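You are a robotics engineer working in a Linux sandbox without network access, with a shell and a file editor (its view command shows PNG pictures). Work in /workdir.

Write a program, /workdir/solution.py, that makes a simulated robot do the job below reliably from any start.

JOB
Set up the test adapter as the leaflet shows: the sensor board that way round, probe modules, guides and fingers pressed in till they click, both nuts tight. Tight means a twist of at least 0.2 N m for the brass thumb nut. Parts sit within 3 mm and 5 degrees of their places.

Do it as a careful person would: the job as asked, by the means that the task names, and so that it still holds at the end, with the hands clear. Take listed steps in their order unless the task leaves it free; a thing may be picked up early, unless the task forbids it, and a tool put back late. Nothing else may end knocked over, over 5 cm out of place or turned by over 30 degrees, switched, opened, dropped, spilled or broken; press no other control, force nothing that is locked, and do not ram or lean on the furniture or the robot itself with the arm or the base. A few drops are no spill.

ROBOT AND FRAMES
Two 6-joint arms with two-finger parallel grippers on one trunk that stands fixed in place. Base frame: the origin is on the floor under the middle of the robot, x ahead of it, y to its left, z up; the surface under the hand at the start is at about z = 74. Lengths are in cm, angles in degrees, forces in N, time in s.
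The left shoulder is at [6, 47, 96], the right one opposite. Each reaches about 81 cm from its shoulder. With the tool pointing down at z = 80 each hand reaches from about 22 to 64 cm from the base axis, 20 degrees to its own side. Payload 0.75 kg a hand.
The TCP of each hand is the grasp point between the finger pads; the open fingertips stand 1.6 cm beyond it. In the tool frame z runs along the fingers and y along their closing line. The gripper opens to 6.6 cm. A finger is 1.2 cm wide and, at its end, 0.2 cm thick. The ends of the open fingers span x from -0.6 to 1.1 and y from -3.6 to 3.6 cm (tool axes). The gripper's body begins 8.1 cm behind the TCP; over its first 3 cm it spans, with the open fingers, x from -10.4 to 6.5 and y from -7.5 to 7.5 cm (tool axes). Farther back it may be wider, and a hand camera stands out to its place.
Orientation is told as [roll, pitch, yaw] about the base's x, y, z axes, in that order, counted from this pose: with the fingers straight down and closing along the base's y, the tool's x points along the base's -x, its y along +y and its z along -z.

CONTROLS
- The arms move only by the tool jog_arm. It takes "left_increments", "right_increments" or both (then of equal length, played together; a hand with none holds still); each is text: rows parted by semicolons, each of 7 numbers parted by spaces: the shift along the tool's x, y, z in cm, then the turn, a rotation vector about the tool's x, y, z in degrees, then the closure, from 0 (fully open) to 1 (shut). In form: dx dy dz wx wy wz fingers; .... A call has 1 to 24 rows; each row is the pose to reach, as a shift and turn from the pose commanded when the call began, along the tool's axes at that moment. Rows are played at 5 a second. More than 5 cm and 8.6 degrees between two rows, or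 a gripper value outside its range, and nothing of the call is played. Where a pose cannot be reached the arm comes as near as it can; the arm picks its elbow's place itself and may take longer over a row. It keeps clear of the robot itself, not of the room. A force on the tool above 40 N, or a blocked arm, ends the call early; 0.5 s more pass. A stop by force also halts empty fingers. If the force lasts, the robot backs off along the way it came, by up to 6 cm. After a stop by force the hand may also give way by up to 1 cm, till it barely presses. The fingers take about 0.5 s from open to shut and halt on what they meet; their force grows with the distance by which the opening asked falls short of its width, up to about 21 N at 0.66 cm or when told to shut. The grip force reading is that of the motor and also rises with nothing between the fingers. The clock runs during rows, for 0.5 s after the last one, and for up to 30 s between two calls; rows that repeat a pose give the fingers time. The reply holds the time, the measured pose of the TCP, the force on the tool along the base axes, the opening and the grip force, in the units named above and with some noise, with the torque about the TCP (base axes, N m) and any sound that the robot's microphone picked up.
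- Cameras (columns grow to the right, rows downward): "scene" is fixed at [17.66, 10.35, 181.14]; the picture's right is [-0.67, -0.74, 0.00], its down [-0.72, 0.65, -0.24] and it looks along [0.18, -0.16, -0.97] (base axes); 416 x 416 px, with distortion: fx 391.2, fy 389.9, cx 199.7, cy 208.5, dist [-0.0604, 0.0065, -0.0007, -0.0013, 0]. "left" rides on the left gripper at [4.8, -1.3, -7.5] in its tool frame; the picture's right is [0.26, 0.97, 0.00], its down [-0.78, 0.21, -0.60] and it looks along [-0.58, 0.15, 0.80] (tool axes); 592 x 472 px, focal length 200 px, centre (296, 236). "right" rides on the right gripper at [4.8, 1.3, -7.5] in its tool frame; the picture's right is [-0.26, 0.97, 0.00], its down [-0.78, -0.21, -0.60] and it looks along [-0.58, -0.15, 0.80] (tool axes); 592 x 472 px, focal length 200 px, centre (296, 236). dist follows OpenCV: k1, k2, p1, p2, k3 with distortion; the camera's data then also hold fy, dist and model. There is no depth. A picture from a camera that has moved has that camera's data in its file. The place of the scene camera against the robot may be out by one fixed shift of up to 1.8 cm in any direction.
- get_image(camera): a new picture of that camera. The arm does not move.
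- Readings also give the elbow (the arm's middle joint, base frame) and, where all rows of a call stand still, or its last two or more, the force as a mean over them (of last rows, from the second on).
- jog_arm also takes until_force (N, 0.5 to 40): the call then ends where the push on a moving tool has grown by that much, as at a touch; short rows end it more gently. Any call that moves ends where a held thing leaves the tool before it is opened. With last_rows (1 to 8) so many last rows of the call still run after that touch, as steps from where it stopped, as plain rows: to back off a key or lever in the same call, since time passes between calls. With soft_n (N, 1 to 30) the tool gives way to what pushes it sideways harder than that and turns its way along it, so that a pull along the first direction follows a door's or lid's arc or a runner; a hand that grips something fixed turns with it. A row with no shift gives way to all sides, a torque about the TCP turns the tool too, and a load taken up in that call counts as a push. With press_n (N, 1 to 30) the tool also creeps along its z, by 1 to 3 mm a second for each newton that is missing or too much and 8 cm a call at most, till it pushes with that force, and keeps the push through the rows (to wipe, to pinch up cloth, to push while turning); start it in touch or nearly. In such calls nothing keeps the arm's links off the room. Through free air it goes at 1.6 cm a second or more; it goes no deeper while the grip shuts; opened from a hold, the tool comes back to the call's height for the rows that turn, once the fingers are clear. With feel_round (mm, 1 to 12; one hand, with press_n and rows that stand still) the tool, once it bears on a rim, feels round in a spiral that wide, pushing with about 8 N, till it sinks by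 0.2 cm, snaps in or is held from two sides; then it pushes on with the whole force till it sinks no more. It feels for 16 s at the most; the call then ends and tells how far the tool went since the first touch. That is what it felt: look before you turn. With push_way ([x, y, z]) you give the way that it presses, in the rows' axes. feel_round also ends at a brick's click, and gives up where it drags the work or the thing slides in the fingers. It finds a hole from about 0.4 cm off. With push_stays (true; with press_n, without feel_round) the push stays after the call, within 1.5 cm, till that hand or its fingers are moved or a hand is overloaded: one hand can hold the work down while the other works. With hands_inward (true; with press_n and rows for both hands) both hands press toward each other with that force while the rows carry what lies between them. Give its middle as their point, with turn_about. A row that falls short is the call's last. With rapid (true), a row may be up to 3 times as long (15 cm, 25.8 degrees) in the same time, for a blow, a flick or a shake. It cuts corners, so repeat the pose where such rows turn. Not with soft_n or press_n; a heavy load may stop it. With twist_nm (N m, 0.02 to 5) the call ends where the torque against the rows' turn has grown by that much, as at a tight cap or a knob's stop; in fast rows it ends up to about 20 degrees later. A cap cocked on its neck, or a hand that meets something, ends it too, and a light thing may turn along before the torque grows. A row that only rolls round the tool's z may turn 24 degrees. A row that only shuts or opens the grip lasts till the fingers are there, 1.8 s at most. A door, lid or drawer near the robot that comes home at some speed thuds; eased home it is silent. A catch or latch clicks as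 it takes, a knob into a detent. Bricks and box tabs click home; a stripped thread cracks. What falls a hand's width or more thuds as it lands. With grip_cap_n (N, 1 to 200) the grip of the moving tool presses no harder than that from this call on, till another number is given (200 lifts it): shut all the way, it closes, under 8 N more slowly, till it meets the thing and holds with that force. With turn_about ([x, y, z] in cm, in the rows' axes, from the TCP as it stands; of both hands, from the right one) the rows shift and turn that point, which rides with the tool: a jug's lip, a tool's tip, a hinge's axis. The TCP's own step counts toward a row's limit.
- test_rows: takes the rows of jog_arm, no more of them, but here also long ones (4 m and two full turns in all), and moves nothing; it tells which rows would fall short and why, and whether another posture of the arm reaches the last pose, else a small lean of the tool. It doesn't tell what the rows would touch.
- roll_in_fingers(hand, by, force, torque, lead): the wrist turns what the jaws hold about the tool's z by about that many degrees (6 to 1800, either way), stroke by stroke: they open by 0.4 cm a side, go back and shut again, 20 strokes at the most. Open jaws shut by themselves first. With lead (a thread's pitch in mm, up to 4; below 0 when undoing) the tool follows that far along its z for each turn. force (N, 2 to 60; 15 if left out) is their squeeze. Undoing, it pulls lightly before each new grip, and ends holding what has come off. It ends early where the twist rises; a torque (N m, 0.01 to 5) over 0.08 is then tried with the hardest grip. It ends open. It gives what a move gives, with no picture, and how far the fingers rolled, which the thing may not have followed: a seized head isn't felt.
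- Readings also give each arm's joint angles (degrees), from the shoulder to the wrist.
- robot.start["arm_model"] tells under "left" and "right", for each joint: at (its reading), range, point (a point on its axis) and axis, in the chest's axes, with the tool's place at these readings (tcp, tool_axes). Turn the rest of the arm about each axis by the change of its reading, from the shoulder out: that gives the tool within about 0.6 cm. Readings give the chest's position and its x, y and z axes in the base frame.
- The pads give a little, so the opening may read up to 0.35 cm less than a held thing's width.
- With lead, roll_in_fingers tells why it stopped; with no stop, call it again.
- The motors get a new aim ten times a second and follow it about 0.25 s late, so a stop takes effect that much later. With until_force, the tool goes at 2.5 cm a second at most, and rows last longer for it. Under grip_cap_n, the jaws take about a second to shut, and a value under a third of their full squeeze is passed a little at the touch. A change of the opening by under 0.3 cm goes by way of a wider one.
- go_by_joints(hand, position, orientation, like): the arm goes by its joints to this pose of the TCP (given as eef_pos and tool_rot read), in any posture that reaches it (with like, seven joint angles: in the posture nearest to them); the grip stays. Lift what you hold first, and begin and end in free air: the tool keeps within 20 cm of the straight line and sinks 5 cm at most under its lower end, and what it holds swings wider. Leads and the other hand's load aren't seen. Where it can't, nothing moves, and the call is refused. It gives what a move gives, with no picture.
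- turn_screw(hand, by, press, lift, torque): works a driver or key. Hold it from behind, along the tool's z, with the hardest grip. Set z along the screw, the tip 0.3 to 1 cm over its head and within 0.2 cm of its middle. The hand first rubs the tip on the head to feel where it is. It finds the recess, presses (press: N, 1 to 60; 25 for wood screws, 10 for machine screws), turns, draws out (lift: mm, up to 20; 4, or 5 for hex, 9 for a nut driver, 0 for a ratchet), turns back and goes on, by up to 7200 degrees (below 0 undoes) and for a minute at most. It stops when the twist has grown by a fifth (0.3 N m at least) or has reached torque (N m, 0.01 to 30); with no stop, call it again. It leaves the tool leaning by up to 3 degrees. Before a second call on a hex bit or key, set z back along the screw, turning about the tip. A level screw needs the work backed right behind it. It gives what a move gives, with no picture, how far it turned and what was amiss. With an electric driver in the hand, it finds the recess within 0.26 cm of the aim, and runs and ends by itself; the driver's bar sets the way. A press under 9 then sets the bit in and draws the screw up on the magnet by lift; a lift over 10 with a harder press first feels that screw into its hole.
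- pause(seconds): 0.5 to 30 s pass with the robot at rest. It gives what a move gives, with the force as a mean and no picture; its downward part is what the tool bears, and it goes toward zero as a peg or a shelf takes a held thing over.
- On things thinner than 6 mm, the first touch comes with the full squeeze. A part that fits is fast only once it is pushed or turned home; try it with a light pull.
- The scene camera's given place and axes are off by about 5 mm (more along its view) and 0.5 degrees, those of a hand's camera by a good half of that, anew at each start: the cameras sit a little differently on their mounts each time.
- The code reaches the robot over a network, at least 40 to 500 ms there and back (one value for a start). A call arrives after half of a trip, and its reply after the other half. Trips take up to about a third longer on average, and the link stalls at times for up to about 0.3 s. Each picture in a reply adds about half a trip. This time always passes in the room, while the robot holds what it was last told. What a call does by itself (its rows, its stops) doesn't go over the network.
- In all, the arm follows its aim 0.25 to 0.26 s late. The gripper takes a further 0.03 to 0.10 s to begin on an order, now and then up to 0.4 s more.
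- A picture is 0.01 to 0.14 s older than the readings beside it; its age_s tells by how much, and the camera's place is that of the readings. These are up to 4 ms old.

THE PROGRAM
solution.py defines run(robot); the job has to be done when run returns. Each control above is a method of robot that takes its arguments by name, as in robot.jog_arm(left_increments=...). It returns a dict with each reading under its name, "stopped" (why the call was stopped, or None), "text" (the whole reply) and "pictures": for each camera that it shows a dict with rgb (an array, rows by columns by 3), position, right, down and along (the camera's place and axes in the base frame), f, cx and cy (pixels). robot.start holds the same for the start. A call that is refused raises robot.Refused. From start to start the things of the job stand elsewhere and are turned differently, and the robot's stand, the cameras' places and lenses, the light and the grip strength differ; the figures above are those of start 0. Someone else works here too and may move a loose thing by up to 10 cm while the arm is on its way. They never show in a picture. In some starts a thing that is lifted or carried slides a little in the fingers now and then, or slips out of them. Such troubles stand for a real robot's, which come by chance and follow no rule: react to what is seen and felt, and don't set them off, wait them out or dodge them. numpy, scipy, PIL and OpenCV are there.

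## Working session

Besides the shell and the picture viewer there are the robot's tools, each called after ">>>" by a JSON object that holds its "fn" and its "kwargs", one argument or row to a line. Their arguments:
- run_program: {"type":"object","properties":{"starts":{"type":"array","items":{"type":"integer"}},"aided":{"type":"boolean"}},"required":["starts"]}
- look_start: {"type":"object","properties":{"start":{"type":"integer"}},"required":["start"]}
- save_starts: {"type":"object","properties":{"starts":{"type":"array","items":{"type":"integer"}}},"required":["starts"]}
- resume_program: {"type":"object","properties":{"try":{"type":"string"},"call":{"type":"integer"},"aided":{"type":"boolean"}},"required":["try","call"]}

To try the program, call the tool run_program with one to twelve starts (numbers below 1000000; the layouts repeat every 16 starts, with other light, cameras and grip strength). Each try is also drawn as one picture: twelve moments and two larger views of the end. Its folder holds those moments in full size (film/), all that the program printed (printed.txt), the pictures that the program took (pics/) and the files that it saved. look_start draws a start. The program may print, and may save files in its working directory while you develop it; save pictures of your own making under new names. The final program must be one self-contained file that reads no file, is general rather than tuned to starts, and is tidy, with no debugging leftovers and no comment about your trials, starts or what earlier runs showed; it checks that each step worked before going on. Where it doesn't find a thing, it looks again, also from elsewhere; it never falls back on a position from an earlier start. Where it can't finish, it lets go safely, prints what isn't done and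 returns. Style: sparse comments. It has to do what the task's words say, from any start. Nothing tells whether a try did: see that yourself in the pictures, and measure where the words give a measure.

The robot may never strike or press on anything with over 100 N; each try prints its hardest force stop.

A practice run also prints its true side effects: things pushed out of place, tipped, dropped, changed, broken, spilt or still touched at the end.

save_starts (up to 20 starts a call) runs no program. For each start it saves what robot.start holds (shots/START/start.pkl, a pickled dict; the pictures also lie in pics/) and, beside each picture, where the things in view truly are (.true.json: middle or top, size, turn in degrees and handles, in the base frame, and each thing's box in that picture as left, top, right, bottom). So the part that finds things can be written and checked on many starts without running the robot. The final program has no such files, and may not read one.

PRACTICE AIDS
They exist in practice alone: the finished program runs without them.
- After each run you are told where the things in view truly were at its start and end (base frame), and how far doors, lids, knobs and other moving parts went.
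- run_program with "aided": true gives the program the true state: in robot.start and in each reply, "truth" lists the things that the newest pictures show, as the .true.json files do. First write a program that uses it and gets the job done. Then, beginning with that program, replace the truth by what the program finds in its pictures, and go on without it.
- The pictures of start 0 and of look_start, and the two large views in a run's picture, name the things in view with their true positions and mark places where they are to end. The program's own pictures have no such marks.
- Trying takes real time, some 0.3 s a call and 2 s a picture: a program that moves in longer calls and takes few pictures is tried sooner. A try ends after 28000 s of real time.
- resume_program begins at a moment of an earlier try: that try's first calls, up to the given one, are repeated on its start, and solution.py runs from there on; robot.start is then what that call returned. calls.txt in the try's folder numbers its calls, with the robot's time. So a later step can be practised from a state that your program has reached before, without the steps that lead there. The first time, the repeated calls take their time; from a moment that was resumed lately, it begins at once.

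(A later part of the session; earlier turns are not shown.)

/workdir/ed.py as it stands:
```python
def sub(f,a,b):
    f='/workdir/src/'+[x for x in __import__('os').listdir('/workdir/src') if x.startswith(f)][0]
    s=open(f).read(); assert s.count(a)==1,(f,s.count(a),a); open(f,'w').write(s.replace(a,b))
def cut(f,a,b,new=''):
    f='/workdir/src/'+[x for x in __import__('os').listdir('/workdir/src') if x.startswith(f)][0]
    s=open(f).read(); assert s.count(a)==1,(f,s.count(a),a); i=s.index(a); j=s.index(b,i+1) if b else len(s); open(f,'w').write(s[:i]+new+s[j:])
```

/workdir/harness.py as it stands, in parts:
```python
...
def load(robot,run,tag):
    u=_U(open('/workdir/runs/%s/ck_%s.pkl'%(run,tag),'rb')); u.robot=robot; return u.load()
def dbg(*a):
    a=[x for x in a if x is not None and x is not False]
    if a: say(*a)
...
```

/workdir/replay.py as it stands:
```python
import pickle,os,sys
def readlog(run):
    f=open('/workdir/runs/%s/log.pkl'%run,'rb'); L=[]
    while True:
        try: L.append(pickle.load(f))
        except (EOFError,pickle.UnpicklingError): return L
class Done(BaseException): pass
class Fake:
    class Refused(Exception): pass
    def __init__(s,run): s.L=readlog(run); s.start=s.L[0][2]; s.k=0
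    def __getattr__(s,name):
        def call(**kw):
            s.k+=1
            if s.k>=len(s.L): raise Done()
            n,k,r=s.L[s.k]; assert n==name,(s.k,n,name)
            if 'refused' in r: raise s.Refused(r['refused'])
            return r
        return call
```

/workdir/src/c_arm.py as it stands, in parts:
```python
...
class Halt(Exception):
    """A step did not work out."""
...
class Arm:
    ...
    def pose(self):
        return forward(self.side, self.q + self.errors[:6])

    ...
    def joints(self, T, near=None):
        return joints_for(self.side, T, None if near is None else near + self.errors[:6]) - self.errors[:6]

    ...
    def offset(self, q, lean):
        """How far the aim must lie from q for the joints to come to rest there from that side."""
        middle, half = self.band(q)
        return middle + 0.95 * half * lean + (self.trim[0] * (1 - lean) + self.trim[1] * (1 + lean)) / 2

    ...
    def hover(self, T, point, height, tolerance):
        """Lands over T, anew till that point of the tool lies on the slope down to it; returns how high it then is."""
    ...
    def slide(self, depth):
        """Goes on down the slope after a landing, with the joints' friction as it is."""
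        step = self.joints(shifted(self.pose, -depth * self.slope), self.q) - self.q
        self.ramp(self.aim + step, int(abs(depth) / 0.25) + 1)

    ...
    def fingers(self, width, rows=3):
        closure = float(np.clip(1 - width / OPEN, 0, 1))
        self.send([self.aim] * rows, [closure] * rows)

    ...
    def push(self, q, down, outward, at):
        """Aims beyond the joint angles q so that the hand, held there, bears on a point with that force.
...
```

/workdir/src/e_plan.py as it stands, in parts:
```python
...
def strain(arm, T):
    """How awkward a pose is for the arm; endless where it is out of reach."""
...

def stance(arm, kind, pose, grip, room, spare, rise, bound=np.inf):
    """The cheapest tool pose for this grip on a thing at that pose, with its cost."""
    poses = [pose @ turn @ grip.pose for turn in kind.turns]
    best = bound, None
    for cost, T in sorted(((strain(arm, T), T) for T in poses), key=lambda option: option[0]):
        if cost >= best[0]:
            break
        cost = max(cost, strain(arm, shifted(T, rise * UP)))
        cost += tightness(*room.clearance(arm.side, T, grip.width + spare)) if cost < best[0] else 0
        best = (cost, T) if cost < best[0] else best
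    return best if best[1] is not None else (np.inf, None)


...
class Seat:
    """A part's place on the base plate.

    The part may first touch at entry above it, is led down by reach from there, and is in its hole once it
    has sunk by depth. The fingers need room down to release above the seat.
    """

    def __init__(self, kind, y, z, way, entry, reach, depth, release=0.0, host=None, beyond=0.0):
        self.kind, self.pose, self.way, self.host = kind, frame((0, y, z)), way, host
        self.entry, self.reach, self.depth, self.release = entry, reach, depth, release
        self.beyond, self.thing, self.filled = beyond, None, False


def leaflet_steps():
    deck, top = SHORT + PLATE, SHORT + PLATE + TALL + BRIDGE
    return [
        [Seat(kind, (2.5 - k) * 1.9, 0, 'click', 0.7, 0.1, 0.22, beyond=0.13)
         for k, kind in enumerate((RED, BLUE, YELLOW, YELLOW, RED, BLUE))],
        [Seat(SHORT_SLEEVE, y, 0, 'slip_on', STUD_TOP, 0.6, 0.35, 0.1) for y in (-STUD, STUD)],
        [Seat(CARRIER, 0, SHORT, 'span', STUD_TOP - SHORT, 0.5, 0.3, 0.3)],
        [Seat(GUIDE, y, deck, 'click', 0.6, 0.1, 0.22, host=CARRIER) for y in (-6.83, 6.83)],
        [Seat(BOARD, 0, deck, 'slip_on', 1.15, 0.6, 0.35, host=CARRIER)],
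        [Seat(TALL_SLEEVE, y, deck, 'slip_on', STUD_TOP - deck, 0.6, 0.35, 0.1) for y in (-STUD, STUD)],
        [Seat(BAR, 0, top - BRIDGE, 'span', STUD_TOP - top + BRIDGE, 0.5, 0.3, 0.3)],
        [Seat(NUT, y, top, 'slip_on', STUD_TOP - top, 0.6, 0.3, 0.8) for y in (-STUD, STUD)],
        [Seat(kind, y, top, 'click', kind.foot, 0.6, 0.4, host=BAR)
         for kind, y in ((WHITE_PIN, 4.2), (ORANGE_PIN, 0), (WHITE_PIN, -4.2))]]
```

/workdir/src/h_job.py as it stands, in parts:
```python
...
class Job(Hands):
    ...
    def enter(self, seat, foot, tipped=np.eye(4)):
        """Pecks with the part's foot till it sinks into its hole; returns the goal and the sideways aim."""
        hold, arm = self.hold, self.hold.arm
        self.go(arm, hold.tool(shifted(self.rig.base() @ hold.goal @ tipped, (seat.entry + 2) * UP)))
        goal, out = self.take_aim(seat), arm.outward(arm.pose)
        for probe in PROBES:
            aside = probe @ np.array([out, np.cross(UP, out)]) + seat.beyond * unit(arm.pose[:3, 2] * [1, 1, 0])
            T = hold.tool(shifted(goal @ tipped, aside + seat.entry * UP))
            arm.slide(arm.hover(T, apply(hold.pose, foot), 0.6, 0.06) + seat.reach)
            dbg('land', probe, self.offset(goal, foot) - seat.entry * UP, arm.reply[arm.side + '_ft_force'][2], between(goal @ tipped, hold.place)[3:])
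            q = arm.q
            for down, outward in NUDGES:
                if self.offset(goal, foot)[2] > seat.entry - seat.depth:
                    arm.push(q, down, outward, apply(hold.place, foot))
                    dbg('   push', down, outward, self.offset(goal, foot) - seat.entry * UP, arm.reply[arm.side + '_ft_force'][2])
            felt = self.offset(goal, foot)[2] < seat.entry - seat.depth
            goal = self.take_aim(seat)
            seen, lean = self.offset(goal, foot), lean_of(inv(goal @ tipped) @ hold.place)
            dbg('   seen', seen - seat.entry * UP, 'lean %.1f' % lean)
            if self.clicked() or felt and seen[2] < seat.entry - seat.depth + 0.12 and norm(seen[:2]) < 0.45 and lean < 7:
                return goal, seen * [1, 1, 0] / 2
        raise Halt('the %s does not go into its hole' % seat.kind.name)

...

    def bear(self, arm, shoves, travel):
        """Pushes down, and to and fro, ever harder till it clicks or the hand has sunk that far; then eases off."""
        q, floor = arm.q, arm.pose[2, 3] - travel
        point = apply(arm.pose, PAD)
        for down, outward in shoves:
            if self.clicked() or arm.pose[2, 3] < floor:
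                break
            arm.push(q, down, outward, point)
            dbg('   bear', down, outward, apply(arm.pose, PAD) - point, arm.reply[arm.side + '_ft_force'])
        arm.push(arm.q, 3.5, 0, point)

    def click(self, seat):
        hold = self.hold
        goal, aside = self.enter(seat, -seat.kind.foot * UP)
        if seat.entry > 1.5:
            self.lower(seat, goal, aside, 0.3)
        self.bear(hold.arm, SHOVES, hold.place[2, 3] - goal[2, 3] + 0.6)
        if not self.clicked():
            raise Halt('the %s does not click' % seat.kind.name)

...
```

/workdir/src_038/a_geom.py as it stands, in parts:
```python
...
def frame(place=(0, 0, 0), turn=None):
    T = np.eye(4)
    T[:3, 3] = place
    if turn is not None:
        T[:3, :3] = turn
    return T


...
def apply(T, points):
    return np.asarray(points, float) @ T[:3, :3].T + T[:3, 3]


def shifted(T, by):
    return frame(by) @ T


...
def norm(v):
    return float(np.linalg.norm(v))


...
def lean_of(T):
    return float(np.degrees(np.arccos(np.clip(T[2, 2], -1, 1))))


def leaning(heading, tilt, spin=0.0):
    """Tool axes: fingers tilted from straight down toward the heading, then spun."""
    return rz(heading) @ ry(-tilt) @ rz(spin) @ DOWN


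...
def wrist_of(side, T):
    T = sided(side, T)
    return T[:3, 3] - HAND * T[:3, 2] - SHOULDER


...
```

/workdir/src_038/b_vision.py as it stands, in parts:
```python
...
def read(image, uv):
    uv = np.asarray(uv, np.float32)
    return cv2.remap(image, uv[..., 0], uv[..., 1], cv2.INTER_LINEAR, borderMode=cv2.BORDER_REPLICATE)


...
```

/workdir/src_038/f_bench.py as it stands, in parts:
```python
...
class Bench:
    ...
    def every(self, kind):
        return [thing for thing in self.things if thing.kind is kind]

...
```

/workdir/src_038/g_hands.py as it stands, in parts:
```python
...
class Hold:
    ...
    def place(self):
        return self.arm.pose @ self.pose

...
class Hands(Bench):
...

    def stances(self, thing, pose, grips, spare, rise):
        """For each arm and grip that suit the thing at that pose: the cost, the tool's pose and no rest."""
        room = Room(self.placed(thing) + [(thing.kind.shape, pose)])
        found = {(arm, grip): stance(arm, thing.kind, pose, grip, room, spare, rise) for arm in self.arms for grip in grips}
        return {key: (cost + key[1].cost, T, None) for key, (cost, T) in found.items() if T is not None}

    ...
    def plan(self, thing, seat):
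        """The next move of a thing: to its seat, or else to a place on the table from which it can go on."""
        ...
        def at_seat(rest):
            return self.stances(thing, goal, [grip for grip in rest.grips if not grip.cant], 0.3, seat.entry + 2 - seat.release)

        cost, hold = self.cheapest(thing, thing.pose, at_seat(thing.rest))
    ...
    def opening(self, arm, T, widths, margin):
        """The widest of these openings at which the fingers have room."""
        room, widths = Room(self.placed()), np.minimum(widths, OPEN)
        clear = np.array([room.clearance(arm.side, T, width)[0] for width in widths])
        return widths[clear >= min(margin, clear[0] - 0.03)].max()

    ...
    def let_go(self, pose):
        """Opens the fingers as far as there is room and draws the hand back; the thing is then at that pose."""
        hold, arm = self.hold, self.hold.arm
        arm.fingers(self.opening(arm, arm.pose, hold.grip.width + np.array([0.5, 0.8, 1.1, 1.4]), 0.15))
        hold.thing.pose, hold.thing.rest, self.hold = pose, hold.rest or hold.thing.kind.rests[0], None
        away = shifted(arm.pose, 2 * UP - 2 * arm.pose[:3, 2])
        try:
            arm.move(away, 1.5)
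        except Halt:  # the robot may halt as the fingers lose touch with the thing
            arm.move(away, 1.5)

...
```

```bash
cd /workdir && cp -r src src_039 && grep -h "^cpu" runs/039_start1/out.txt | tail -2; grep -h "^plan" runs/039_start{1,9}/out.txt; cat dev.py | head -30; cat > t36.py <<'E'
exec(open('dev.py').read())
job,seats=load(None,'039_start9','survey')
base=job.rig.base()
for k in (0,3,5):
    s=seats[k]; goal=base@s.pose
    for arm in job.arms:
        print(k,arm.side)
        for g in MODULE_GRIPS[:11]:
            T=goal@g.pose
            if norm(wrist_of(arm.side,T))<62.5:
                print('  ',g.tilt,arm.joints(T),'%.2f'%strain(arm,T),'%.2f'%g.cost)
E
python3 t36.py
```

```text
cpu 23 wall 244
cpu 25 wall 275
plan red probe module direct 4.44 ('right', 64, 47)
plan blue probe module direct 3.73 ('right', 64, 43)
plan yellow probe module direct 2.74 ('right', 0, 39)
plan yellow probe module direct 2.11 ('right', 0, 35)
plan red probe module direct 1.80 ('right', 0, 27)
plan blue probe module direct 1.63 ('right', 0, 23)
plan red probe module direct 4.27 ('right', 64, 47)
plan blue probe module direct 3.64 ('right', 64, 43)
plan yellow probe module direct 2.65 ('right', 0, 39)
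plan yellow probe module direct 2.48 ('right', 0, 39)
plan yellow probe module direct 2.17 ('right', 0, 35)
plan yellow probe module direct 1.56 ('right', 0, 35)
plan yellow probe module direct 1.59 ('right', 0, 35)
exec(open('/workdir/harness.py').read())
import replay
say=print
def snap(*a,**k): pass
def draw(view,items,s=2,box=None,gam=1,others=()):
    im=view.rgb[:,:,::-1]
    if gam!=1: im=(255*(im/255.)**gam).astype(np.uint8)
    x0,y0,w,h=box or (0,0,im.shape[1],im.shape[0])
    im=cv2.resize(im[y0:y0+h,x0:x0+w],None,fx=s,fy=s,interpolation=cv2.INTER_CUBIC)
    for k,(shape,T) in enumerate(items):
        p,t,w=visible_edges(view,shape,T,others,pitch=3)
        for u in (view.project(apply(T,p))+0.5-[x0,y0])*s-0.5:
            cv2.circle(im,(int(round(u[0]*16)),int(round(u[1]*16))),10,[(0,0,255),(255,0,255),(0,255,255),(255,255,0)][k%4],-1,cv2.LINE_AA,4)
    return im
0 left
   39 [ 48.8   79.12  11.1  -31.85  68.55  54.11] inf 0.56
   43 [ 49.59  80.01  11.1  -36.17  66.07  57.08] inf 0.83
   47 [ 50.36  76.25  20.66 -42.77  60.13  64.14] inf 1.19
   51 [ 51.09  72.85  29.7  -50.65  55.33  72.55] inf 1.65
   55 [ 51.78  71.46  34.83 -58.45  52.8   80.3 ] inf 2.23
0 right
   39 [ 48.69  79.39  11.19 -27.43  65.25  58.3 ] inf 0.56
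   43 [ 49.53  80.27  11.19 -31.78  62.97  61.22] inf 0.83
   47 [ 50.33  77.36  19.03 -37.9   57.95  67.49] inf 1.19
   51 [ 51.1   73.78  28.42 -45.48  53.23  75.69] inf 1.65
   55 [ 51.81  72.42  33.48 -52.8   50.87  82.93] inf 2.23
3 left
3 right
   19 [40.66 76.33 11.19 -8.17 77.66 44.11] inf 0.03
   23 [ 41.55  76.73  11.19 -11.33  74.67  45.76] inf 0.07
   27 [ 42.45  69.88  26.05 -15.65  64.67  50.4 ] inf 0.13
   31 [ 43.35  65.43  36.3  -20.8   57.27  55.61] 0.60 0.23
   35 [ 44.24  62.8   43.08 -26.61  51.93  61.3 ] 0.17 0.37
   39 [ 45.12  61.06  48.3  -33.19  47.82  67.7 ] 0.22 0.56
   43 [ 45.97  59.93  52.51 -40.5   44.76  74.82] 0.29 0.83
   47 [ 46.8   59.28  55.96 -48.41  42.71  82.52] 0.37 1.19
   51 [ 47.58  59.05  58.79 -56.64  41.66  90.54] 0.47 1.65
   55 [ 48.32  59.17  61.06 -64.86  41.58  98.52] 0.58 2.23
5 left
5 right
   15 [37.11 75.92 11.19 -4.66 80.33 40.02] inf 0.01
   19 [37.98 65.83 32.18 -8.24 66.84 43.88] 1.09 0.03
   23 [ 38.87  61.69  41.38 -12.33  59.38  47.7 ] 0.09 0.07
   27 [ 39.77  58.87  48.15 -17.11  53.37  52.21] 0.11 0.13
   31 [ 40.66  56.81  53.63 -22.73  48.32  57.6 ] 0.15 0.23
   35 [ 41.55  55.31  58.22 -29.29  44.13  63.98] 0.19 0.37
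   39 [ 42.43  54.26  62.14 -36.84  40.83  71.38] 0.26 0.56
   43 [ 43.29  53.6   65.49 -45.28  38.5   79.7 ] 0.34 0.83
   47 [ 44.12  53.31  68.34 -54.34  37.19  88.67] 0.45 1.19
   51 [ 44.91  53.35  70.74 -63.59  36.94  97.82] 0.57 1.65
   55 [ 45.66  53.71  72.7  -72.52  37.7  106.67] 0.70 2.23
```

```bash
cd /workdir && grep -c "=====" runs/03[1-9]*/out.txt | tr '\n' ' '; echo; grep -n "left the\|thud\|slip" runs/*/out.txt | cut -c1-220 | head -30; sed -n 1,145p src/a_geom.py
```

```text
runs/031_start0/out.txt:2 runs/032_start0/out.txt:9 runs/033_start0/out.txt:11 runs/034_start0/out.txt:0 runs/035_start0/out.txt:38 runs/035_start1/out.txt:18 runs/035_start2/out.txt:25 runs/035_start3/out.txt:24 runs/036_start1/out.txt:9 runs/036_start3/out.txt:25 runs/036_start4/out.txt:0 runs/036_start5/out.txt:9 runs/037_start3/out.txt:6 runs/038_start1/out.txt:9 runs/038_start4/out.txt:9 runs/038_start6/out.txt:9 runs/038_start9/out.txt:9 runs/039_start1/out.txt:6 runs/039_start4/out.txt:6 runs/039_start6/out.txt:6 runs/039_start9/out.txt:7 
runs/022_start0/out.txt:90:   << 103 jog_arm None heard: thud
runs/033_start0/out.txt:197:   << 186 jog_arm stopped in row 5 (right hand): the held thing left the tool; the commanded pose is now the measured one stopped in row 5 (right hand): the held thing left the tool; the comma
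runs/035_start0/out.txt:170:   << 133 jog_arm stopped in row 5 (right hand): the held thing left the tool; the commanded pose is now the measured one stopped in row 5 (right hand): the held thing left the tool; the comma
runs/035_start0/out.txt:486:   << 408 jog_arm None heard: thud
runs/035_start1/out.txt:592:   << 512 jog_arm stopped in row 11 (right hand): the held thing left the tool; the commanded pose is now the measured one stopped in row 11 (right hand): the held thing left the tool; the com
runs/035_start2/out.txt:857:   << 727 jog_arm stopped in row 6 (left hand): the held thing left the tool; the commanded pose is now the measured one stopped in row 6 (left hand): the held thing left the tool; the command
runs/036_start1/out.txt:104:   << 55 jog_arm stopped in row 6 (right hand): the held thing left the tool; the commanded pose is now the measured one stopped in row 6 (right hand): the held thing left the tool; the comman
runs/036_start5/out.txt:105:   << 61 jog_arm stopped in row 6 (right hand): the held thing left the tool; the commanded pose is now the measured one stopped in row 6 (right hand): the held thing left the tool; the comman
runs/038_start4/out.txt:275:HALT the red probe module has left the fingers
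runs/038_start4/out.txt:405:   << 323 jog_arm stopped in row 6 (right hand): the held thing left the tool; the commanded pose is now the measured one stopped in row 6 (right hand): the held thing left the tool; the comma
runs/038_start4/out.txt:484:   << 400 jog_arm stopped in row 7 (right hand): the held thing left the tool; the commanded pose is now the measured one stopped in row 7 (right hand): the held thing left the tool; the comma
runs/038_start6/out.txt:321:HALT the red probe module has left the fingers
runs/038_start9/out.txt:160:   << 107 jog_arm stopped in row 6 (right hand): the held thing left the tool; the commanded pose is now the measured one stopped in row 6 (right hand): the held thing left the tool; the comma
runs/038_start9/out.txt:291:   << 248 jog_arm stopped in row 4 (right hand): the held thing left the tool; the commanded pose is now the measured one stopped in row 4 (right hand): the held thing left the tool; the comma
runs/039_start1/out.txt:212:   << 131 jog_arm stopped in row 3 (right hand): the held thing left the tool; the commanded pose is now the measured one stopped in row 3 (right hand): the held thing left the tool; the comma
runs/039_start1/out.txt:273:   << 197 jog_arm stopped in row 4 (right hand): the held thing left the tool; the commanded pose is now the measured one stopped in row 4 (right hand): the held thing left the tool; the comma
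runs/039_start6/out.txt:136:   << 91 jog_arm stopped in row 5 (right hand): the held thing left the tool; the commanded pose is now the measured one stopped in row 5 (right hand): the held thing left the tool; the comman
runs/039_start9/out.txt:252:   << 205 jog_arm stopped in row 6 (right hand): the held thing left the tool; the commanded pose is now the measured one stopped in row 6 (right hand): the held thing left the tool; the comma
"""Assembles the test adapter with two soft arms, guided by the hand cameras."""
import re

import cv2
import numpy as np
from scipy.optimize import linear_sum_assignment
from scipy.spatial import ConvexHull
from scipy.spatial.transform import Rotation

UP = np.array([0.0, 0.0, 1.0])
DOWN = np.diag([-1.0, 1.0, -1.0])
TABLE = 74.0


# ---------------------------------------------------------------- geometry

def rot(vector):
    return cv2.Rodrigues(np.radians(np.asarray(vector, float)))[0]


def unrot(matrix):
    return Rotation.from_matrix(matrix).as_rotvec(degrees=True)


def rx(angle):
    return rot([angle, 0, 0])


def ry(angle):
    return rot([0, angle, 0])


def rz(angle):
    return rot([0, 0, angle])


def frame(place=(0, 0, 0), turn=None):
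    T = np.eye(4)
    T[:3, 3] = place
    if turn is not None:
        T[:3, :3] = turn
    return T


def inv(T):
    return frame(-T[:3, :3].T @ T[:3, 3], T[:3, :3].T)


def apply(T, points):
    return np.asarray(points, float) @ T[:3, :3].T + T[:3, 3]


def shifted(T, by):
    return frame(by) @ T


def nudge(T, step):
    """T shifted and turned along its own axes."""
    return T @ frame(step[:3], rot(step[3:]))


def between(A, B):
    """The step with which nudge(A, step) is B."""
    D = inv(A) @ B
    return np.r_[D[:3, 3], unrot(D[:3, :3])]


def norm(v):
    return float(np.linalg.norm(v))


def unit(v):
    return np.asarray(v, float) / max(norm(v), 1e-9)


def corners(xs, ys, zs):
    return np.array([(x, y, z) for x in xs for y in ys for z in zs], float)


def wrap(angle, period=360.0):
    return (angle + period / 2) % period - period / 2


def yaw_of(T):
    return float(np.degrees(np.arctan2(T[1, 0] - T[0, 1], T[0, 0] + T[1, 1])))


def lean_of(T):
    return float(np.degrees(np.arccos(np.clip(T[2, 2], -1, 1))))


def leaning(heading, tilt, spin=0.0):
    """Tool axes: fingers tilted from straight down toward the heading, then spun."""
    return rz(heading) @ ry(-tilt) @ rz(spin) @ DOWN


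# -------------------------------------------------------------- kinematics

SHOULDER = np.array([6.0, -47.0, 96.0])
UPPER, FORE, HAND = np.array([5.955, 0.0, 30.0]), 30.0, 19.98
MIRROR = np.diag([1.0, -1.0, 1.0, 1.0])
FLANGE = ry(-90) @ DOWN


def sided(side, T):
    return MIRROR @ T @ MIRROR if side == 'left' else T


def forward(side, q):
    upper = rz(q[0]) @ ry(q[1])
    fore = upper @ ry(q[2] - 90)
    R = fore @ rx(q[3]) @ ry(q[4]) @ rx(q[5]) @ FLANGE
    return sided(side, frame(SHOULDER + upper @ UPPER + fore[:, 0] * FORE + R[:, 2] * HAND, R))


def jacobian(side, q):
    """The tool's shift (cm) and turn (degrees) along the base's axes, per degree of each joint."""
    T = forward(side, q)
    moved = [forward(side, q + 0.01 * e) for e in np.eye(6)]
    return np.array([np.r_[M[:3, 3] - T[:3, 3], unrot(M[:3, :3] @ T[:3, :3].T)] for M in moved]).T / 0.01


def wrist_of(side, T):
    T = sided(side, T)
    return T[:3, 3] - HAND * T[:3, 2] - SHOULDER


def arm_joints(w):
    """Waist, shoulder and elbow for a place of the wrist, told from the shoulder."""
    a, d = norm(UPPER), norm(w)
    crank = np.degrees(np.arctan2(UPPER[0], UPPER[2]))
    bend = np.degrees(np.arccos(np.clip((d * d - a * a - FORE ** 2) / (2 * a * FORE), -1, 1)))
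    rise = np.degrees(np.arcsin(w[2] / d) + np.arccos(np.clip((d * d + a * a - FORE ** 2) / (2 * a * d), -1, 1)))
    return np.array([np.degrees(np.arctan2(w[1], w[0])), 90 - crank - rise, bend + crank])


def joints_for(side, T, near=None):
    """Joint angles for a pose: the wrist nearest to near, or else with the least forearm roll."""
    q = arm_joints(wrist_of(side, T))
    E = (rz(q[0]) @ ry(q[1] + q[2] - 90)).T @ sided(side, T)[:3, :3] @ FLANGE.T
    w = np.degrees([np.arctan2(E[1, 0], -E[2, 0]), np.arccos(np.clip(E[0, 0], -1, 1)), np.arctan2(E[0, 1], E[0, 2])])
    other = wrap(w * [1, -1, 1] + [180, 0, 180])
    if near is None:
        return np.r_[q, w if abs(w[0]) < 115 else other]
    return np.r_[q, min((w, other), key=lambda v: norm(v - near[3:]))]
```

```bash
cd /workdir && cat src/b_vision.py src/b_wcolour.py
```

```text
# ------------------------------------------------------- edge-based vision

class Shape:
    """A part as the camera sees it: edges to match and solids that hide them."""

    def __init__(self):
        self.lines, self.rings, self.rods, self.boxes, self.drums = [], [], [], [], []

    def line(self, a, b, weight=1.0):
        self.lines.append(np.r_[a, b, weight])
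        return self

    def rect(self, centre, size, z, weight=1.0):
        corners = [(centre[0] + i * size[0] / 2, centre[1] + j * size[1] / 2, z)
                   for i, j in ((-1, -1), (1, -1), (1, 1), (-1, 1))]
        for k in range(4):
            self.line(corners[k], corners[k - 1], weight)
        return self

    def solid(self, centre, size, z0, z1):
        self.boxes.append(np.array([[centre[0] - size[0] / 2, centre[1] - size[1] / 2, z0],
                                    [centre[0] + size[0] / 2, centre[1] + size[1] / 2, z1]]))
        return self

    def box(self, centre, size, z0, z1, top=1.0, sides=1.0, foot=1.0):
        if top:
            self.rect(centre, size, z1, top)
        if foot:
            self.rect(centre, size, z0, foot)
        for i in (-1, 1) if sides else ():
            for j in (-1, 1):
                x, y = centre[0] + i * size[0] / 2, centre[1] + j * size[1] / 2
                self.line((x, y, z0), (x, y, z1), sides)
        return self.solid(centre, size, z0, z1)

    def ring(self, centre, radius, z, weight=1.0):
        self.rings.append(np.r_[centre, z, radius, weight])
        return self

    def drum(self, centre, radius, z0, z1, top=1.0, sides=1.0, foot=1.0, flare=0.0):
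        if top:
            self.ring(centre, radius + flare, z1, top)
        if foot:
            self.ring(centre, radius, z0, foot)
        if sides:
            self.rods.append(np.r_[centre, z0, z1, radius, flare, sides])
        self.drums.append(np.r_[centre, z0, z1, radius])
        return self

    def add(self, other, at=(0, 0, 0), weight=1.0):
        x, y, z = at
        if weight:
            self.lines += [(v + [x, y, z, x, y, z, 0]) * [1, 1, 1, 1, 1, 1, weight] for v in other.lines]
            self.rings += [(v + [x, y, z, 0, 0]) * [1, 1, 1, 1, weight] for v in other.rings]
            self.rods += [(v + [x, y, z, z, 0, 0, 0]) * [1, 1, 1, 1, 1, 1, weight] for v in other.rods]
        self.boxes += [v + [x, y, z] for v in other.boxes]
        self.drums += [v + [x, y, z, z, 0] for v in other.drums]
        return self

    def samples(self, eye, pitch):
        """Edge points, tangents and weights, about pitch radians apart as seen from the eye."""
        lines = list(self.lines)
        for x, y, z0, z1, r, flare, w in self.rods:
            d, level = eye[:2] - (x, y), r + flare * (eye[2] - z0) / (z1 - z0)
            if norm(d) > abs(level) * 1.05:
                for s in (-1, 1):
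                    a = np.arctan2(d[1], d[0]) + s * np.arccos(level / norm(d))
                    out = np.array([np.cos(a), np.sin(a)])
                    lines.append(np.r_[(x, y) + r * out, z0, (x, y) + (r + flare) * out, z1, w])
        out = []
        if lines:
            L = np.array(lines)
            a, d = L[:, :3], L[:, 3:6] - L[:, :3]
            sight = a + d / 2 - eye
            span = np.linalg.norm(np.cross(d, sight), axis=1) / (sight ** 2).sum(1)
            count = np.clip((span / pitch).astype(int), 0, 60)
            k = np.repeat(np.arange(len(L)), count)
            t = (np.arange(len(k)) - np.repeat(np.cumsum(count) - count, count) + 0.75) / (count[k] + 0.5)
            out.append(np.c_[a[k] + d[k] * t[:, None], d[k] / np.linalg.norm(d[k], axis=1)[:, None], L[k, 6]])
        for x, y, z, r, w in self.rings:
            n = int(np.clip(2 * np.pi * r / norm(eye - (x, y, z)) / pitch, 8, 80))
            c, s = np.cos(np.arange(n) * 2 * np.pi / n), np.sin(np.arange(n) * 2 * np.pi / n)
            out.append(np.c_[x + r * c, y + r * s, np.full(n, z), -s, c, np.zeros(n), np.full(n, w)])
        out = np.vstack(out)
        return out[:, :3], out[:, 3:6], out[:, 6]

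    def hides(self, eye, points, grow):
        """Which points lie behind the solids, grown by that much."""
        ray = points - eye
        ray = np.where(np.abs(ray) < 1e-9, 1e-9, ray)
        hidden = np.zeros(len(points), bool)
        if self.boxes:
            B = np.array(self.boxes)
            t0 = (B[:, None, 0] - grow - eye) / ray
            t1 = (B[:, None, 1] + grow - eye) / ray
            enter, leave = np.minimum(t0, t1).max(2), np.maximum(t0, t1).min(2)
            hidden |= ((enter < leave) & (enter < 1) & (leave > 0)).any(0)
        for x, y, z0, z1, r in self.drums:
            o = eye[:2] - (x, y)
            a, b = (ray[:, :2] ** 2).sum(1), ray[:, :2] @ o
            root = np.sqrt(np.maximum(b * b - a * (o @ o - (r + grow) ** 2), 0))
            t0, t1 = (z0 - grow - eye[2]) / ray[:, 2], (z1 + grow - eye[2]) / ray[:, 2]
            enter = np.maximum((-b - root) / a, np.minimum(t0, t1))
            leave = np.minimum((-b + root) / a, np.maximum(t0, t1))
            hidden |= (enter < leave) & (enter < 1) & (leave > 0)
        return hidden


class View:
    """One picture; pose is the camera's frame (right, down, along)."""

    def __init__(self, picture):
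        self.rgb = np.ascontiguousarray(picture['rgb'][:, :, :3])
        self.image = cv2.GaussianBlur(self.rgb.astype(np.float32), (0, 0), 0.6)
        self.light = cv2.GaussianBlur((self.rgb.astype(np.float32) / 255) ** 2.2, (0, 0), 0.6)
        self.focal = np.array([picture['f'], picture.get('fy', picture['f'])], float)
        self.centre = np.array([picture['cx'], picture['cy']], float) - 0.5
        self.dist = picture.get('dist')
        u, _, vt = np.linalg.svd(np.array([picture['right'], picture['down'], picture['along']], float).T)
        self.pose = frame(picture['position'], u @ vt)
        self.free = np.zeros(self.rgb.shape[:2], np.uint8)
        self.free[3:-3, 3:-3] = 1

    def pixels(self, local):
        xy = local[..., :2] / np.maximum(local[..., 2:], 0.3)
        if self.dist is not None:
            k1, k2, p1, p2, k3 = self.dist
            x, y = np.clip(xy[..., 0], -1.2, 1.2), np.clip(xy[..., 1], -1.2, 1.2)
            r2 = x * x + y * y
            k = 1 + r2 * (k1 + r2 * (k2 + r2 * k3))
            xy = np.stack([x * k + 2 * p1 * x * y + p2 * (r2 + 2 * x * x),
                           y * k + p1 * (r2 + 2 * y * y) + 2 * p2 * x * y], -1)
        return xy * self.focal + self.centre

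    def project(self, points):
        return self.pixels(apply(inv(self.pose), points))

    def sees(self, uv):
        h, w = self.free.shape
        uv = np.rint(uv).astype(int)
        return self.free[np.clip(uv[..., 1], 0, h - 1), np.clip(uv[..., 0], 0, w - 1)] > 0


def read(image, uv):
    uv = np.asarray(uv, np.float32)
    return cv2.remap(image, uv[..., 0], uv[..., 1], cv2.INTER_LINEAR, borderMode=cv2.BORDER_REPLICATE)


class Fit:
    """A fitted pose, its information matrix, and how well the picture bears it out."""

    def __init__(self, pose, info, share, count):
        self.pose, self.info, self.share, self.count = pose, info, share, count


def visible_edges(view, shape, T, others=(), pitch=4.0):
    eye = apply(inv(T), view.pose[:3, 3])
    points, tangents, weights = shape.samples(eye, pitch / view.focal[0])
    local = apply(inv(view.pose) @ T, points)
    keep = (local[:, 2] > 1.5) & view.sees(view.pixels(local))
    points, tangents, weights = points[keep], tangents[keep], weights[keep]
    keep = ~shape.hides(eye, points, -0.025)
    for other, place in others:
        keep &= ~other.hides(apply(inv(place), view.pose[:3, 3]), apply(inv(place) @ T, points), 0.08)
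    return points[keep], tangents[keep], weights[keep]


def edge_normals(view, C, points, tangents):
    uv = view.pixels(apply(C, points))
    along = view.pixels(apply(C, points + 0.02 * tangents)) - uv
    along /= np.maximum(np.linalg.norm(along, axis=1), 1e-9)[:, None]
    return uv, along[:, ::-1] * [1, -1]


def edge_offsets(view, uv, normals, reach):
    """Distance to the likeliest image edge along each normal, and its strength.

    The lens blurs light, not pixel values, so an edge lies where the light changes fastest.
    """
    steps = np.arange(-reach - 2, reach + 2.01, 0.5)
    spots = uv[:, None] + steps[None, :, None] * normals[:, None]
    side = (normals[:, ::-1] * [1, -1])[:, None] * 1.3
    light = sum(read(view.light, spots + k * side) for k in (-1, 0, 1)) / 3
    g = np.sqrt(((light[:, 4:] - light[:, :-4]) ** 2).mean(2)) * view.sees(spots[:, 2:-2])
    level = ((light[:, 5:-1] + light[:, 1:-5]).mean(2) / 2 + 1e-4) ** (1 / 2.2)
    size = g[:, 1:-1] * 58 / (level + 0.02) ** 1.2 / (0.35 + 1.7 * level)
    peak = (g[:, 1:-1] >= g[:, :-2]) & (g[:, 1:-1] > g[:, 2:]) & (g[:, :-2] > 0) & (g[:, 2:] > 0)
    merit = peak * size / (size + 8) * np.exp(-0.5 * (steps[3:-3] / (0.7 * reach)) ** 2)
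    k, n = merit.argmax(1), np.arange(len(g))
    a, b, c = g[n, k], g[n, k + 1], g[n, k + 2]
    offset = steps[k + 3] + 0.25 * np.clip((a - c) / np.minimum(a - 2 * b + c, -1e-9), -1, 1)
    return offset, np.where(merit.max(1) > 0, np.clip((size[n, k] - 1.2) / 4, 0, 1), 0)


def edge_jacobian(view, C, points, normals):
    """Change of the edge offsets per cm and degree along the shape's own axes."""
    local = apply(C, points)
    n = normals * view.focal
    g = np.c_[n, -(n * local[:, :2]).sum(1) / local[:, 2]] / local[:, 2:] @ C[:3, :3]
    return np.c_[g, np.radians(np.cross(points, g))]


def refine(view, shape, T, prior, info, others=(), reaches=(6, 4, 3, 2, 2)):
    """Pulls the shape onto the picture's edges; prior and info say what was known."""
    share, count, total = 0.0, 0, info
    for reach in reaches:
        points, tangents, weights = visible_edges(view, shape, T, others)
        if len(points) < 6:
            return Fit(T, info, 0.0, 0)
        C = inv(view.pose) @ T
        uv, normals = edge_normals(view, C, points, tangents)
        offset, strength = edge_offsets(view, uv, normals, reach)
        J = edge_jacobian(view, C, points, normals)
        back, step = between(T, prior), np.zeros(6)
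        for scale in (reach, reach / 2, max(reach / 4, 0.6), max(reach / 4, 0.6)):
            w = 0.7 * weights * strength / (1 + ((offset - J @ step) / scale) ** 2) ** 2
            total = J.T @ (J * w[:, None]) + info
            step = np.linalg.solve(total, J.T @ (w * offset) + info @ back)
        T = nudge(T, step)
        hit = weights * strength * np.exp(-0.5 * ((offset - J @ step) / 0.8) ** 2)
        share, count = float(hit.sum() / weights.sum()), float(hit.sum())
    return Fit(T, total, share, count)


def spread(*sigmas):
    return np.diag(1 / np.square(np.hstack(sigmas).astype(float)))


def carried(info, D):
    """Information about a frame, told along the axes of the frame D within it."""
    R, p = D[:3, :3], D[:3, 3]
    A = np.zeros((6, 6))
    A[:3, :3] = A[3:, 3:] = R
    A[:3, 3:] = np.radians(np.cross(p, R.T).T)
    return A.T @ info @ A


def edge_field(view):
    """Per direction, how well an edge of that direction is borne out near each pixel."""
    if not hasattr(view, 'field'):
        dx, dy = (cv2.Sobel(view.image, cv2.CV_32F, i, 1 - i, scale=1 / 8) for i in (1, 0))
        xx, xy, yy = (dx * dx).mean(2), (dx * dy).mean(2), (dy * dy).mean(2)
        size = np.sqrt(xx + yy) / (0.35 + view.image.mean(2) / 150)
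        angle = 0.5 * np.arctan2(2 * xy, xx - yy)
        strength = np.clip((size - 1.2) / 5, 0, 1)
        view.field = np.array([
            cv2.GaussianBlur(cv2.dilate((strength * np.cos(angle - k * np.pi / 12) ** 12).astype(np.float32),
                                        np.ones((3, 3), np.uint8)), (0, 0), 1.2) for k in range(12)])
        view.field[:, view.free == 0] = 0.3
    return view.field


def locate(view, shape, prior, info, others=(), tries=3):
    """Searches the prior's range for the pose whose edges match best, then refines it."""
    points, tangents, weights = visible_edges(view, shape, prior, others, pitch=6.0)
    if len(points) < 6:
        return Fit(prior, info, 0.0, 0)
    field, rng = edge_field(view), np.random.default_rng(1)
    pick = rng.permutation(len(points))[:160]
    points, tangents, weights = points[pick], tangents[pick], weights[pick]
    C = inv(view.pose) @ prior
    normals = edge_normals(view, C, points, tangents)[1]
    bins = np.rint(np.arctan2(normals[:, 1], normals[:, 0]) * 12 / np.pi).astype(int) % 12
    root = np.linalg.cholesky(np.linalg.inv(info))

    def merit(z):
        steps = z @ root.T
        turns = Rotation.from_rotvec(steps[:, 3:], degrees=True).as_matrix()
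        uv = np.rint(view.pixels(apply(C, points @ turns.transpose(0, 2, 1) + steps[:, None, :3]))).astype(int)
        found = field[bins, np.clip(uv[..., 1], 0, field.shape[1] - 1), np.clip(uv[..., 0], 0, field.shape[2] - 1)]
        return found @ weights / weights.sum() - 0.004 * (z ** 2).sum(1)

    z = np.vstack([np.zeros(6), rng.normal(size=(1500, 6))])
    z = z[np.argsort(-merit(z))[:24]]
    for width in (0.4, 0.3, 0.2, 0.12, 0.07):
        trial = z[:, None] + width * rng.normal(size=(len(z), 40, 6))
        trial[:, 0] = z
        scores = merit(trial.reshape(-1, 6)).reshape(len(z), -1)
        z = trial[np.arange(len(z)), scores.argmax(1)][np.argsort(-scores.max(1))]
    starts = [prior]
    for candidate in z:
        T = nudge(prior, root @ candidate)
        gaps = [np.abs(view.project(apply(T, points)) - view.project(apply(S, points))).mean() for S in starts]
        if min(gaps) > 1.5 and len(starts) <= tries:
            starts.append(T)
    fits = [refine(view, shape, T, prior, info, others, (5, 3, 2, 2)) for T in starts]
    return max(fits, key=lambda f: f.share * min(1.0, f.count / max(g.count for g in fits) + 0.2 if f.count else 0)
               - 0.003 * between(prior, f.pose) @ info @ between(prior, f.pose))


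# ----------------------------------------------------- colour-based vision
# Colours are told against the green mat, which takes out the light and the camera's cast.

HUES = {'red': (-6, 0.35), 'brown': (-43, 0.25), 'orange': (-42, 0.6), 'yellow': (-79, 0.38), 'green': (-149, 0.48),
        'blue': (117, 0.26)}


def step_up(value, low, high):
    return np.clip((value - low) / (high - low), 0, 1)


def shade(view, colour):
    """How much each pixel looks like that colour."""
    if not hasattr(view, 'tones'):
        log = np.log(view.image + 8)
        some = log[::4, ::4].reshape(-1, 3)
        green = (some[:, 1] > some[:, 0] + 0.12) & (some[:, 1] > some[:, 2] - 0.02) & (some[:, 1] > 3.9)
        log -= np.median(some[green], 0) if green.sum() > 50 else np.log([112, 145, 122]).astype(np.float32)
        view.tones, view.shades = (log[..., 0] - log[..., 1], log[..., 2] - log[..., 1], log.mean(2)), {}
    if colour not in view.shades:
        red, blue, light = view.tones
        depth = np.hypot(red - 0.23, blue - 0.14)
        if colour in HUES:
            hue, least = HUES[colour]
            off = wrap(np.degrees(np.arctan2(blue - 0.14, red - 0.23)) - hue)
            likeness = step_up(depth, 0.7 * least, 1.2 * least) * step_up(np.abs(off), 30, 15)
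        elif colour == 'mat':
            likeness = step_up(np.hypot(red, blue), 0.17, 0.1) * step_up(light, -0.9, -0.65)
        elif colour == 'black':
            likeness = step_up(light, -0.3, -0.6) * step_up(depth, 0.3, 0.18)
        else:
            likeness = step_up(light, *((0.0, 0.25) if colour == 'white' else (-0.75, -0.5))) * step_up(depth, 0.21, 0.13)
        view.shades[colour] = np.where(view.free > 0, likeness, 0.3).astype(np.float32)
    return view.shades[colour]


def tint(view, colour, points):
    """The mean likeness to a colour at the points (last but one axis)."""
    uv = view.project(points)
    flat = uv.reshape(-1, uv.shape[-2], 2)
    found = [read(shade(view, colour), part) for part in np.array_split(flat, len(flat) // 30000 + 1)]
    return np.vstack(found).mean(1).reshape(uv.shape[:-2])


def patch(centre, size, z, count=(3, 3)):
    xs, ys = (c + s * ((np.arange(n) + 0.5) / n - 0.5) for c, s, n in zip(centre, size, count))
    return corners(xs, ys, (z,))


def rim(centre, size, z, count=16):
    turn = (np.arange(count) + 0.5) * 2 * np.pi / count
    way = np.c_[np.cos(turn), np.sin(turn)]
    return np.c_[centre + way / np.abs(way).max(1)[:, None] * size / 2, np.full(count, z)]


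def likeness(view, spots, places, turn):
    """How well a pattern of coloured spots, turned like that, fits at each of the places."""
    total = 0.0
    for colour, points, weight in spots:
        found = tint(view, colour, places[:, None] + points @ turn.T)
        total = total + (weight * found if weight > 0 else -weight * (1 - found))
    return total / sum(abs(weight) for _, _, weight in spots)


def hunt(view, spots, area, z, yaws, count=1):
    """The poses in an area (middle, half size) at which a pattern fits best, with their scores."""
    colour, points, _ = spots[0]
    size = np.ptp(points[:, :2], axis=0).max()
    pitch = float(np.clip(size / 7, 0.35, 1.2))
    places = corners(*(np.arange(c - h, c + h + 1e-6, pitch) for c, h in zip(*area)), (z,))
    places = places[tint(view, colour, places[:, None] + np.vstack([points[::3] @ rz(a).T for a in (0, 60, 120)])) > 0.2]
    if not len(places):
        return []
    scores = np.array([likeness(view, spots, places, rz(yaw)) for yaw in yaws])
    found, around = [], corners((-1, 0, 1), (-1, 0, 1), (0,))
    while len(found) < count and scores.max() > 0.35:
        i, k = np.unravel_index(scores.argmax(), scores.shape)
        place, yaw, turn = places[k], yaws[i], np.ptp(yaws[:2]) / 2
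        for scale in (0.6, 0.4, 0.25, 0.15):
            near, turns = place + around * pitch * scale, yaw + turn * scale * np.array([0, -2, 2])
            tried = np.array([likeness(view, spots, near, rz(a)) for a in turns])
            i, k = np.unravel_index(tried.argmax(), tried.shape)
            place, yaw = near[k], turns[i]
        found.append((float(tried.max()), frame(place, rz(yaw))))
        scores[:, np.linalg.norm(places - place, axis=1) < max(1.6, size / 2)] = 0
    return found
```

```bash
cd /workdir && cat > e7.py <<'E'
from ed import *
# release
sub('g_','''        arm.fingers(self.opening(arm, arm.pose, hold.grip.width + np.array([0.5, 0.8, 1.1, 1.4]), 0.15))
''','''        width = self.opening(arm, arm.pose, hold.grip.width + np.array([0.5, 0.8, 1.1, 1.4]), 0.15)
        before = arm.pose
        arm.fingers(width)
        dbg('  release %.2f %.2f' % (width, arm.width), gap(before, arm.pose))
        if arm.width > width + 0.15:
            arm.fingers(arm.width + 0.4)
''')
sub('h_','''    def bear(self, arm, shoves, travel):
        """Pushes down, and to and fro, ever harder till it clicks or the hand has sunk that far; then eases off."""''',
'''    def bear(self, arm, shoves, travel, keep=3.5):
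        """Pushes down, and to and fro, ever harder till it clicks or the hand has sunk that far; then eases off to keep."""''')
sub('h_','arm.push(arm.q, 3.5, 0, point)','arm.push(arm.q, keep, 0, point)')
sub('h_','''hold.place[2, 3] - goal[2, 3] + 0.6)''','''hold.place[2, 3] - goal[2, 3] + 0.6, seat.keep)''')
sub('e_','''    has sunk by depth. The fingers need room down to release above the seat.
''','''    has sunk by depth. The fingers need room down to release above the seat. Host is the part that has the
    hole. The hand aims by beyond past the hole's middle, and still pushes with keep while the fingers open.
''')
sub('e_','host=None, beyond=0.0):','host=None, beyond=0.0, keep=3.5):')
sub('e_','''        self.beyond, self.thing, self.filled = beyond, None, False''','''        self.beyond, self.keep, self.thing, self.filled = beyond, keep, None, False''')
sub('e_','0.22, beyond=0.13)','0.22, beyond=0.13, keep=-1.5)')
# pivot allowance
sub('e_','''def stance(arm, kind, pose, grip, room, spare, rise, bound=np.inf):
    """The cheapest tool pose for this grip on a thing at that pose, with its cost."""''',
'''def stance(arm, kind, pose, grip, room, spare, rise, bound=np.inf, pivot=0.0):
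    """The cheapest tool pose for this grip on a thing at that pose, with its cost; the thing may pivot that much."""''')
sub('e_','''        cost = max(cost, strain(arm, shifted(T, rise * UP)))
''','''        cost = max(cost, strain(arm, shifted(T, rise * UP)))
        cost += min(2.0, strain(arm, T @ frame(PAD, ry(pivot)) @ frame(-PAD))) if pivot else 0
''')
sub('g_','''    def stances(self, thing, pose, grips, spare, rise):''','''    def stances(self, thing, pose, grips, spare, rise, pivot=0.0):''')
sub('g_','''        found = {(arm, grip): stance(arm, thing.kind, pose, grip, room, spare, rise) for arm in self.arms for grip in grips}''',
'''        found = {(arm, grip): stance(arm, thing.kind, pose, grip, room, spare, rise, pivot=pivot)
                 for arm in self.arms for grip in grips}''')
sub('g_','''            return self.stances(thing, goal, [grip for grip in rest.grips if not grip.cant], 0.3, seat.entry + 2 - seat.release)''',
'''            return self.stances(thing, goal, [grip for grip in rest.grips if not grip.cant], 0.3,
                                seat.entry + 2 - seat.release, 5.0 * (seat.way == 'click'))''')
sub('h_','''            arm.slide(arm.hover(T, apply(hold.pose, foot), 0.6, 0.06) + seat.reach)
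''','''            if strain(arm, T) > 4 + strain(arm, goal @ hold.grip.pose):
                raise Halt('the %s has turned too far in the fingers' % seat.kind.name)
            arm.slide(arm.hover(T, apply(hold.pose, foot), 0.6, 0.06) + seat.reach)
''')
sub('h_','''            q = arm.q
            for down, outward in NUDGES:
                if self.offset(goal, foot)[2] > seat.entry - seat.depth:''','''            q, on_aim = arm.q, norm((self.offset(goal, foot) - aside)[:2]) < 0.45
            for down, outward in NUDGES:
                if on_aim and self.offset(goal, foot)[2] > seat.entry - seat.depth:''')
E
python3 e7.py && cat > t36.py <<'E'
exec(open('dev.py').read())
T=frame((0,0,0),leaning(0,30)); print(180-lean_of(T@frame(PAD,ry(5))@frame(-PAD)))
for run in ('039_start9','039_start1'):
  job,seats=load(None,run,'survey')
  fresh=sum(leaflet_steps(),[])
  base=job.rig.base()
  for seat in fresh[:6]:
    spare = [thing for thing in job.every(seat.kind) if not thing.done]
    th = max(spare, key=lambda thing: thing.pose[1, 3] * np.sign(seat.pose[1, 3] + 0.1))
    h=job.plan(th,seat); 
    if h.rest is None: print('      q',h.arm.joints(base@h.goal@h.grip.pose))
    th.pose=base@seat.pose; th.done=True; th.holder=None
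E
python3 t36.py
```

```text
24.99999999999997
plan red probe module direct 4.41 ('right', 64, 47)
      q [ 35.06  61.47  51.46  46.23  28.77 -56.15]
plan blue probe module direct 3.78 ('right', 64, 43)
      q [ 34.02  59.86  52.66  40.43  32.04 -51.79]
plan yellow probe module direct 3.68 ('right', 0, 43)
      q [ 47.22  64.11  43.98 -38.06  48.69  71.84]
plan yellow probe module direct 2.69 ('right', 0, 39)
      q [ 45.12  61.06  48.3  -33.19  47.82  67.7 ]
plan red probe module direct 2.18 ('right', 0, 31)
      q [ 42.04  60.54  46.12 -21.83  52.27  56.88]
plan blue probe module direct 2.04 ('right', 0, 27)
      q [ 39.77  58.87  48.15 -17.11  53.37  52.21]
plan red probe module direct 4.59 ('right', 64, 47)
      q [ 34.33  61.6   51.26  47.98  30.39 -56.21]
plan blue probe module direct 3.87 ('right', 64, 43)
      q [ 33.28  60.04  52.38  42.11  33.63 -51.82]
plan yellow probe module direct 3.44 ('right', 0, 43)
      q [ 46.52  63.61  45.08 -37.1   48.63  72.69]
plan yellow probe module direct 2.68 ('right', 0, 39)
      q [ 44.41  60.72  49.08 -32.06  47.91  68.27]
plan red probe module direct 2.08 ('right', 0, 31)
      q [ 41.33  60.33  46.64 -20.54  52.58  57.19]
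plan blue probe module direct 2.00 ('right', 0, 27)
      q [ 39.05  58.78  48.41 -15.77  53.86  52.4 ]
```

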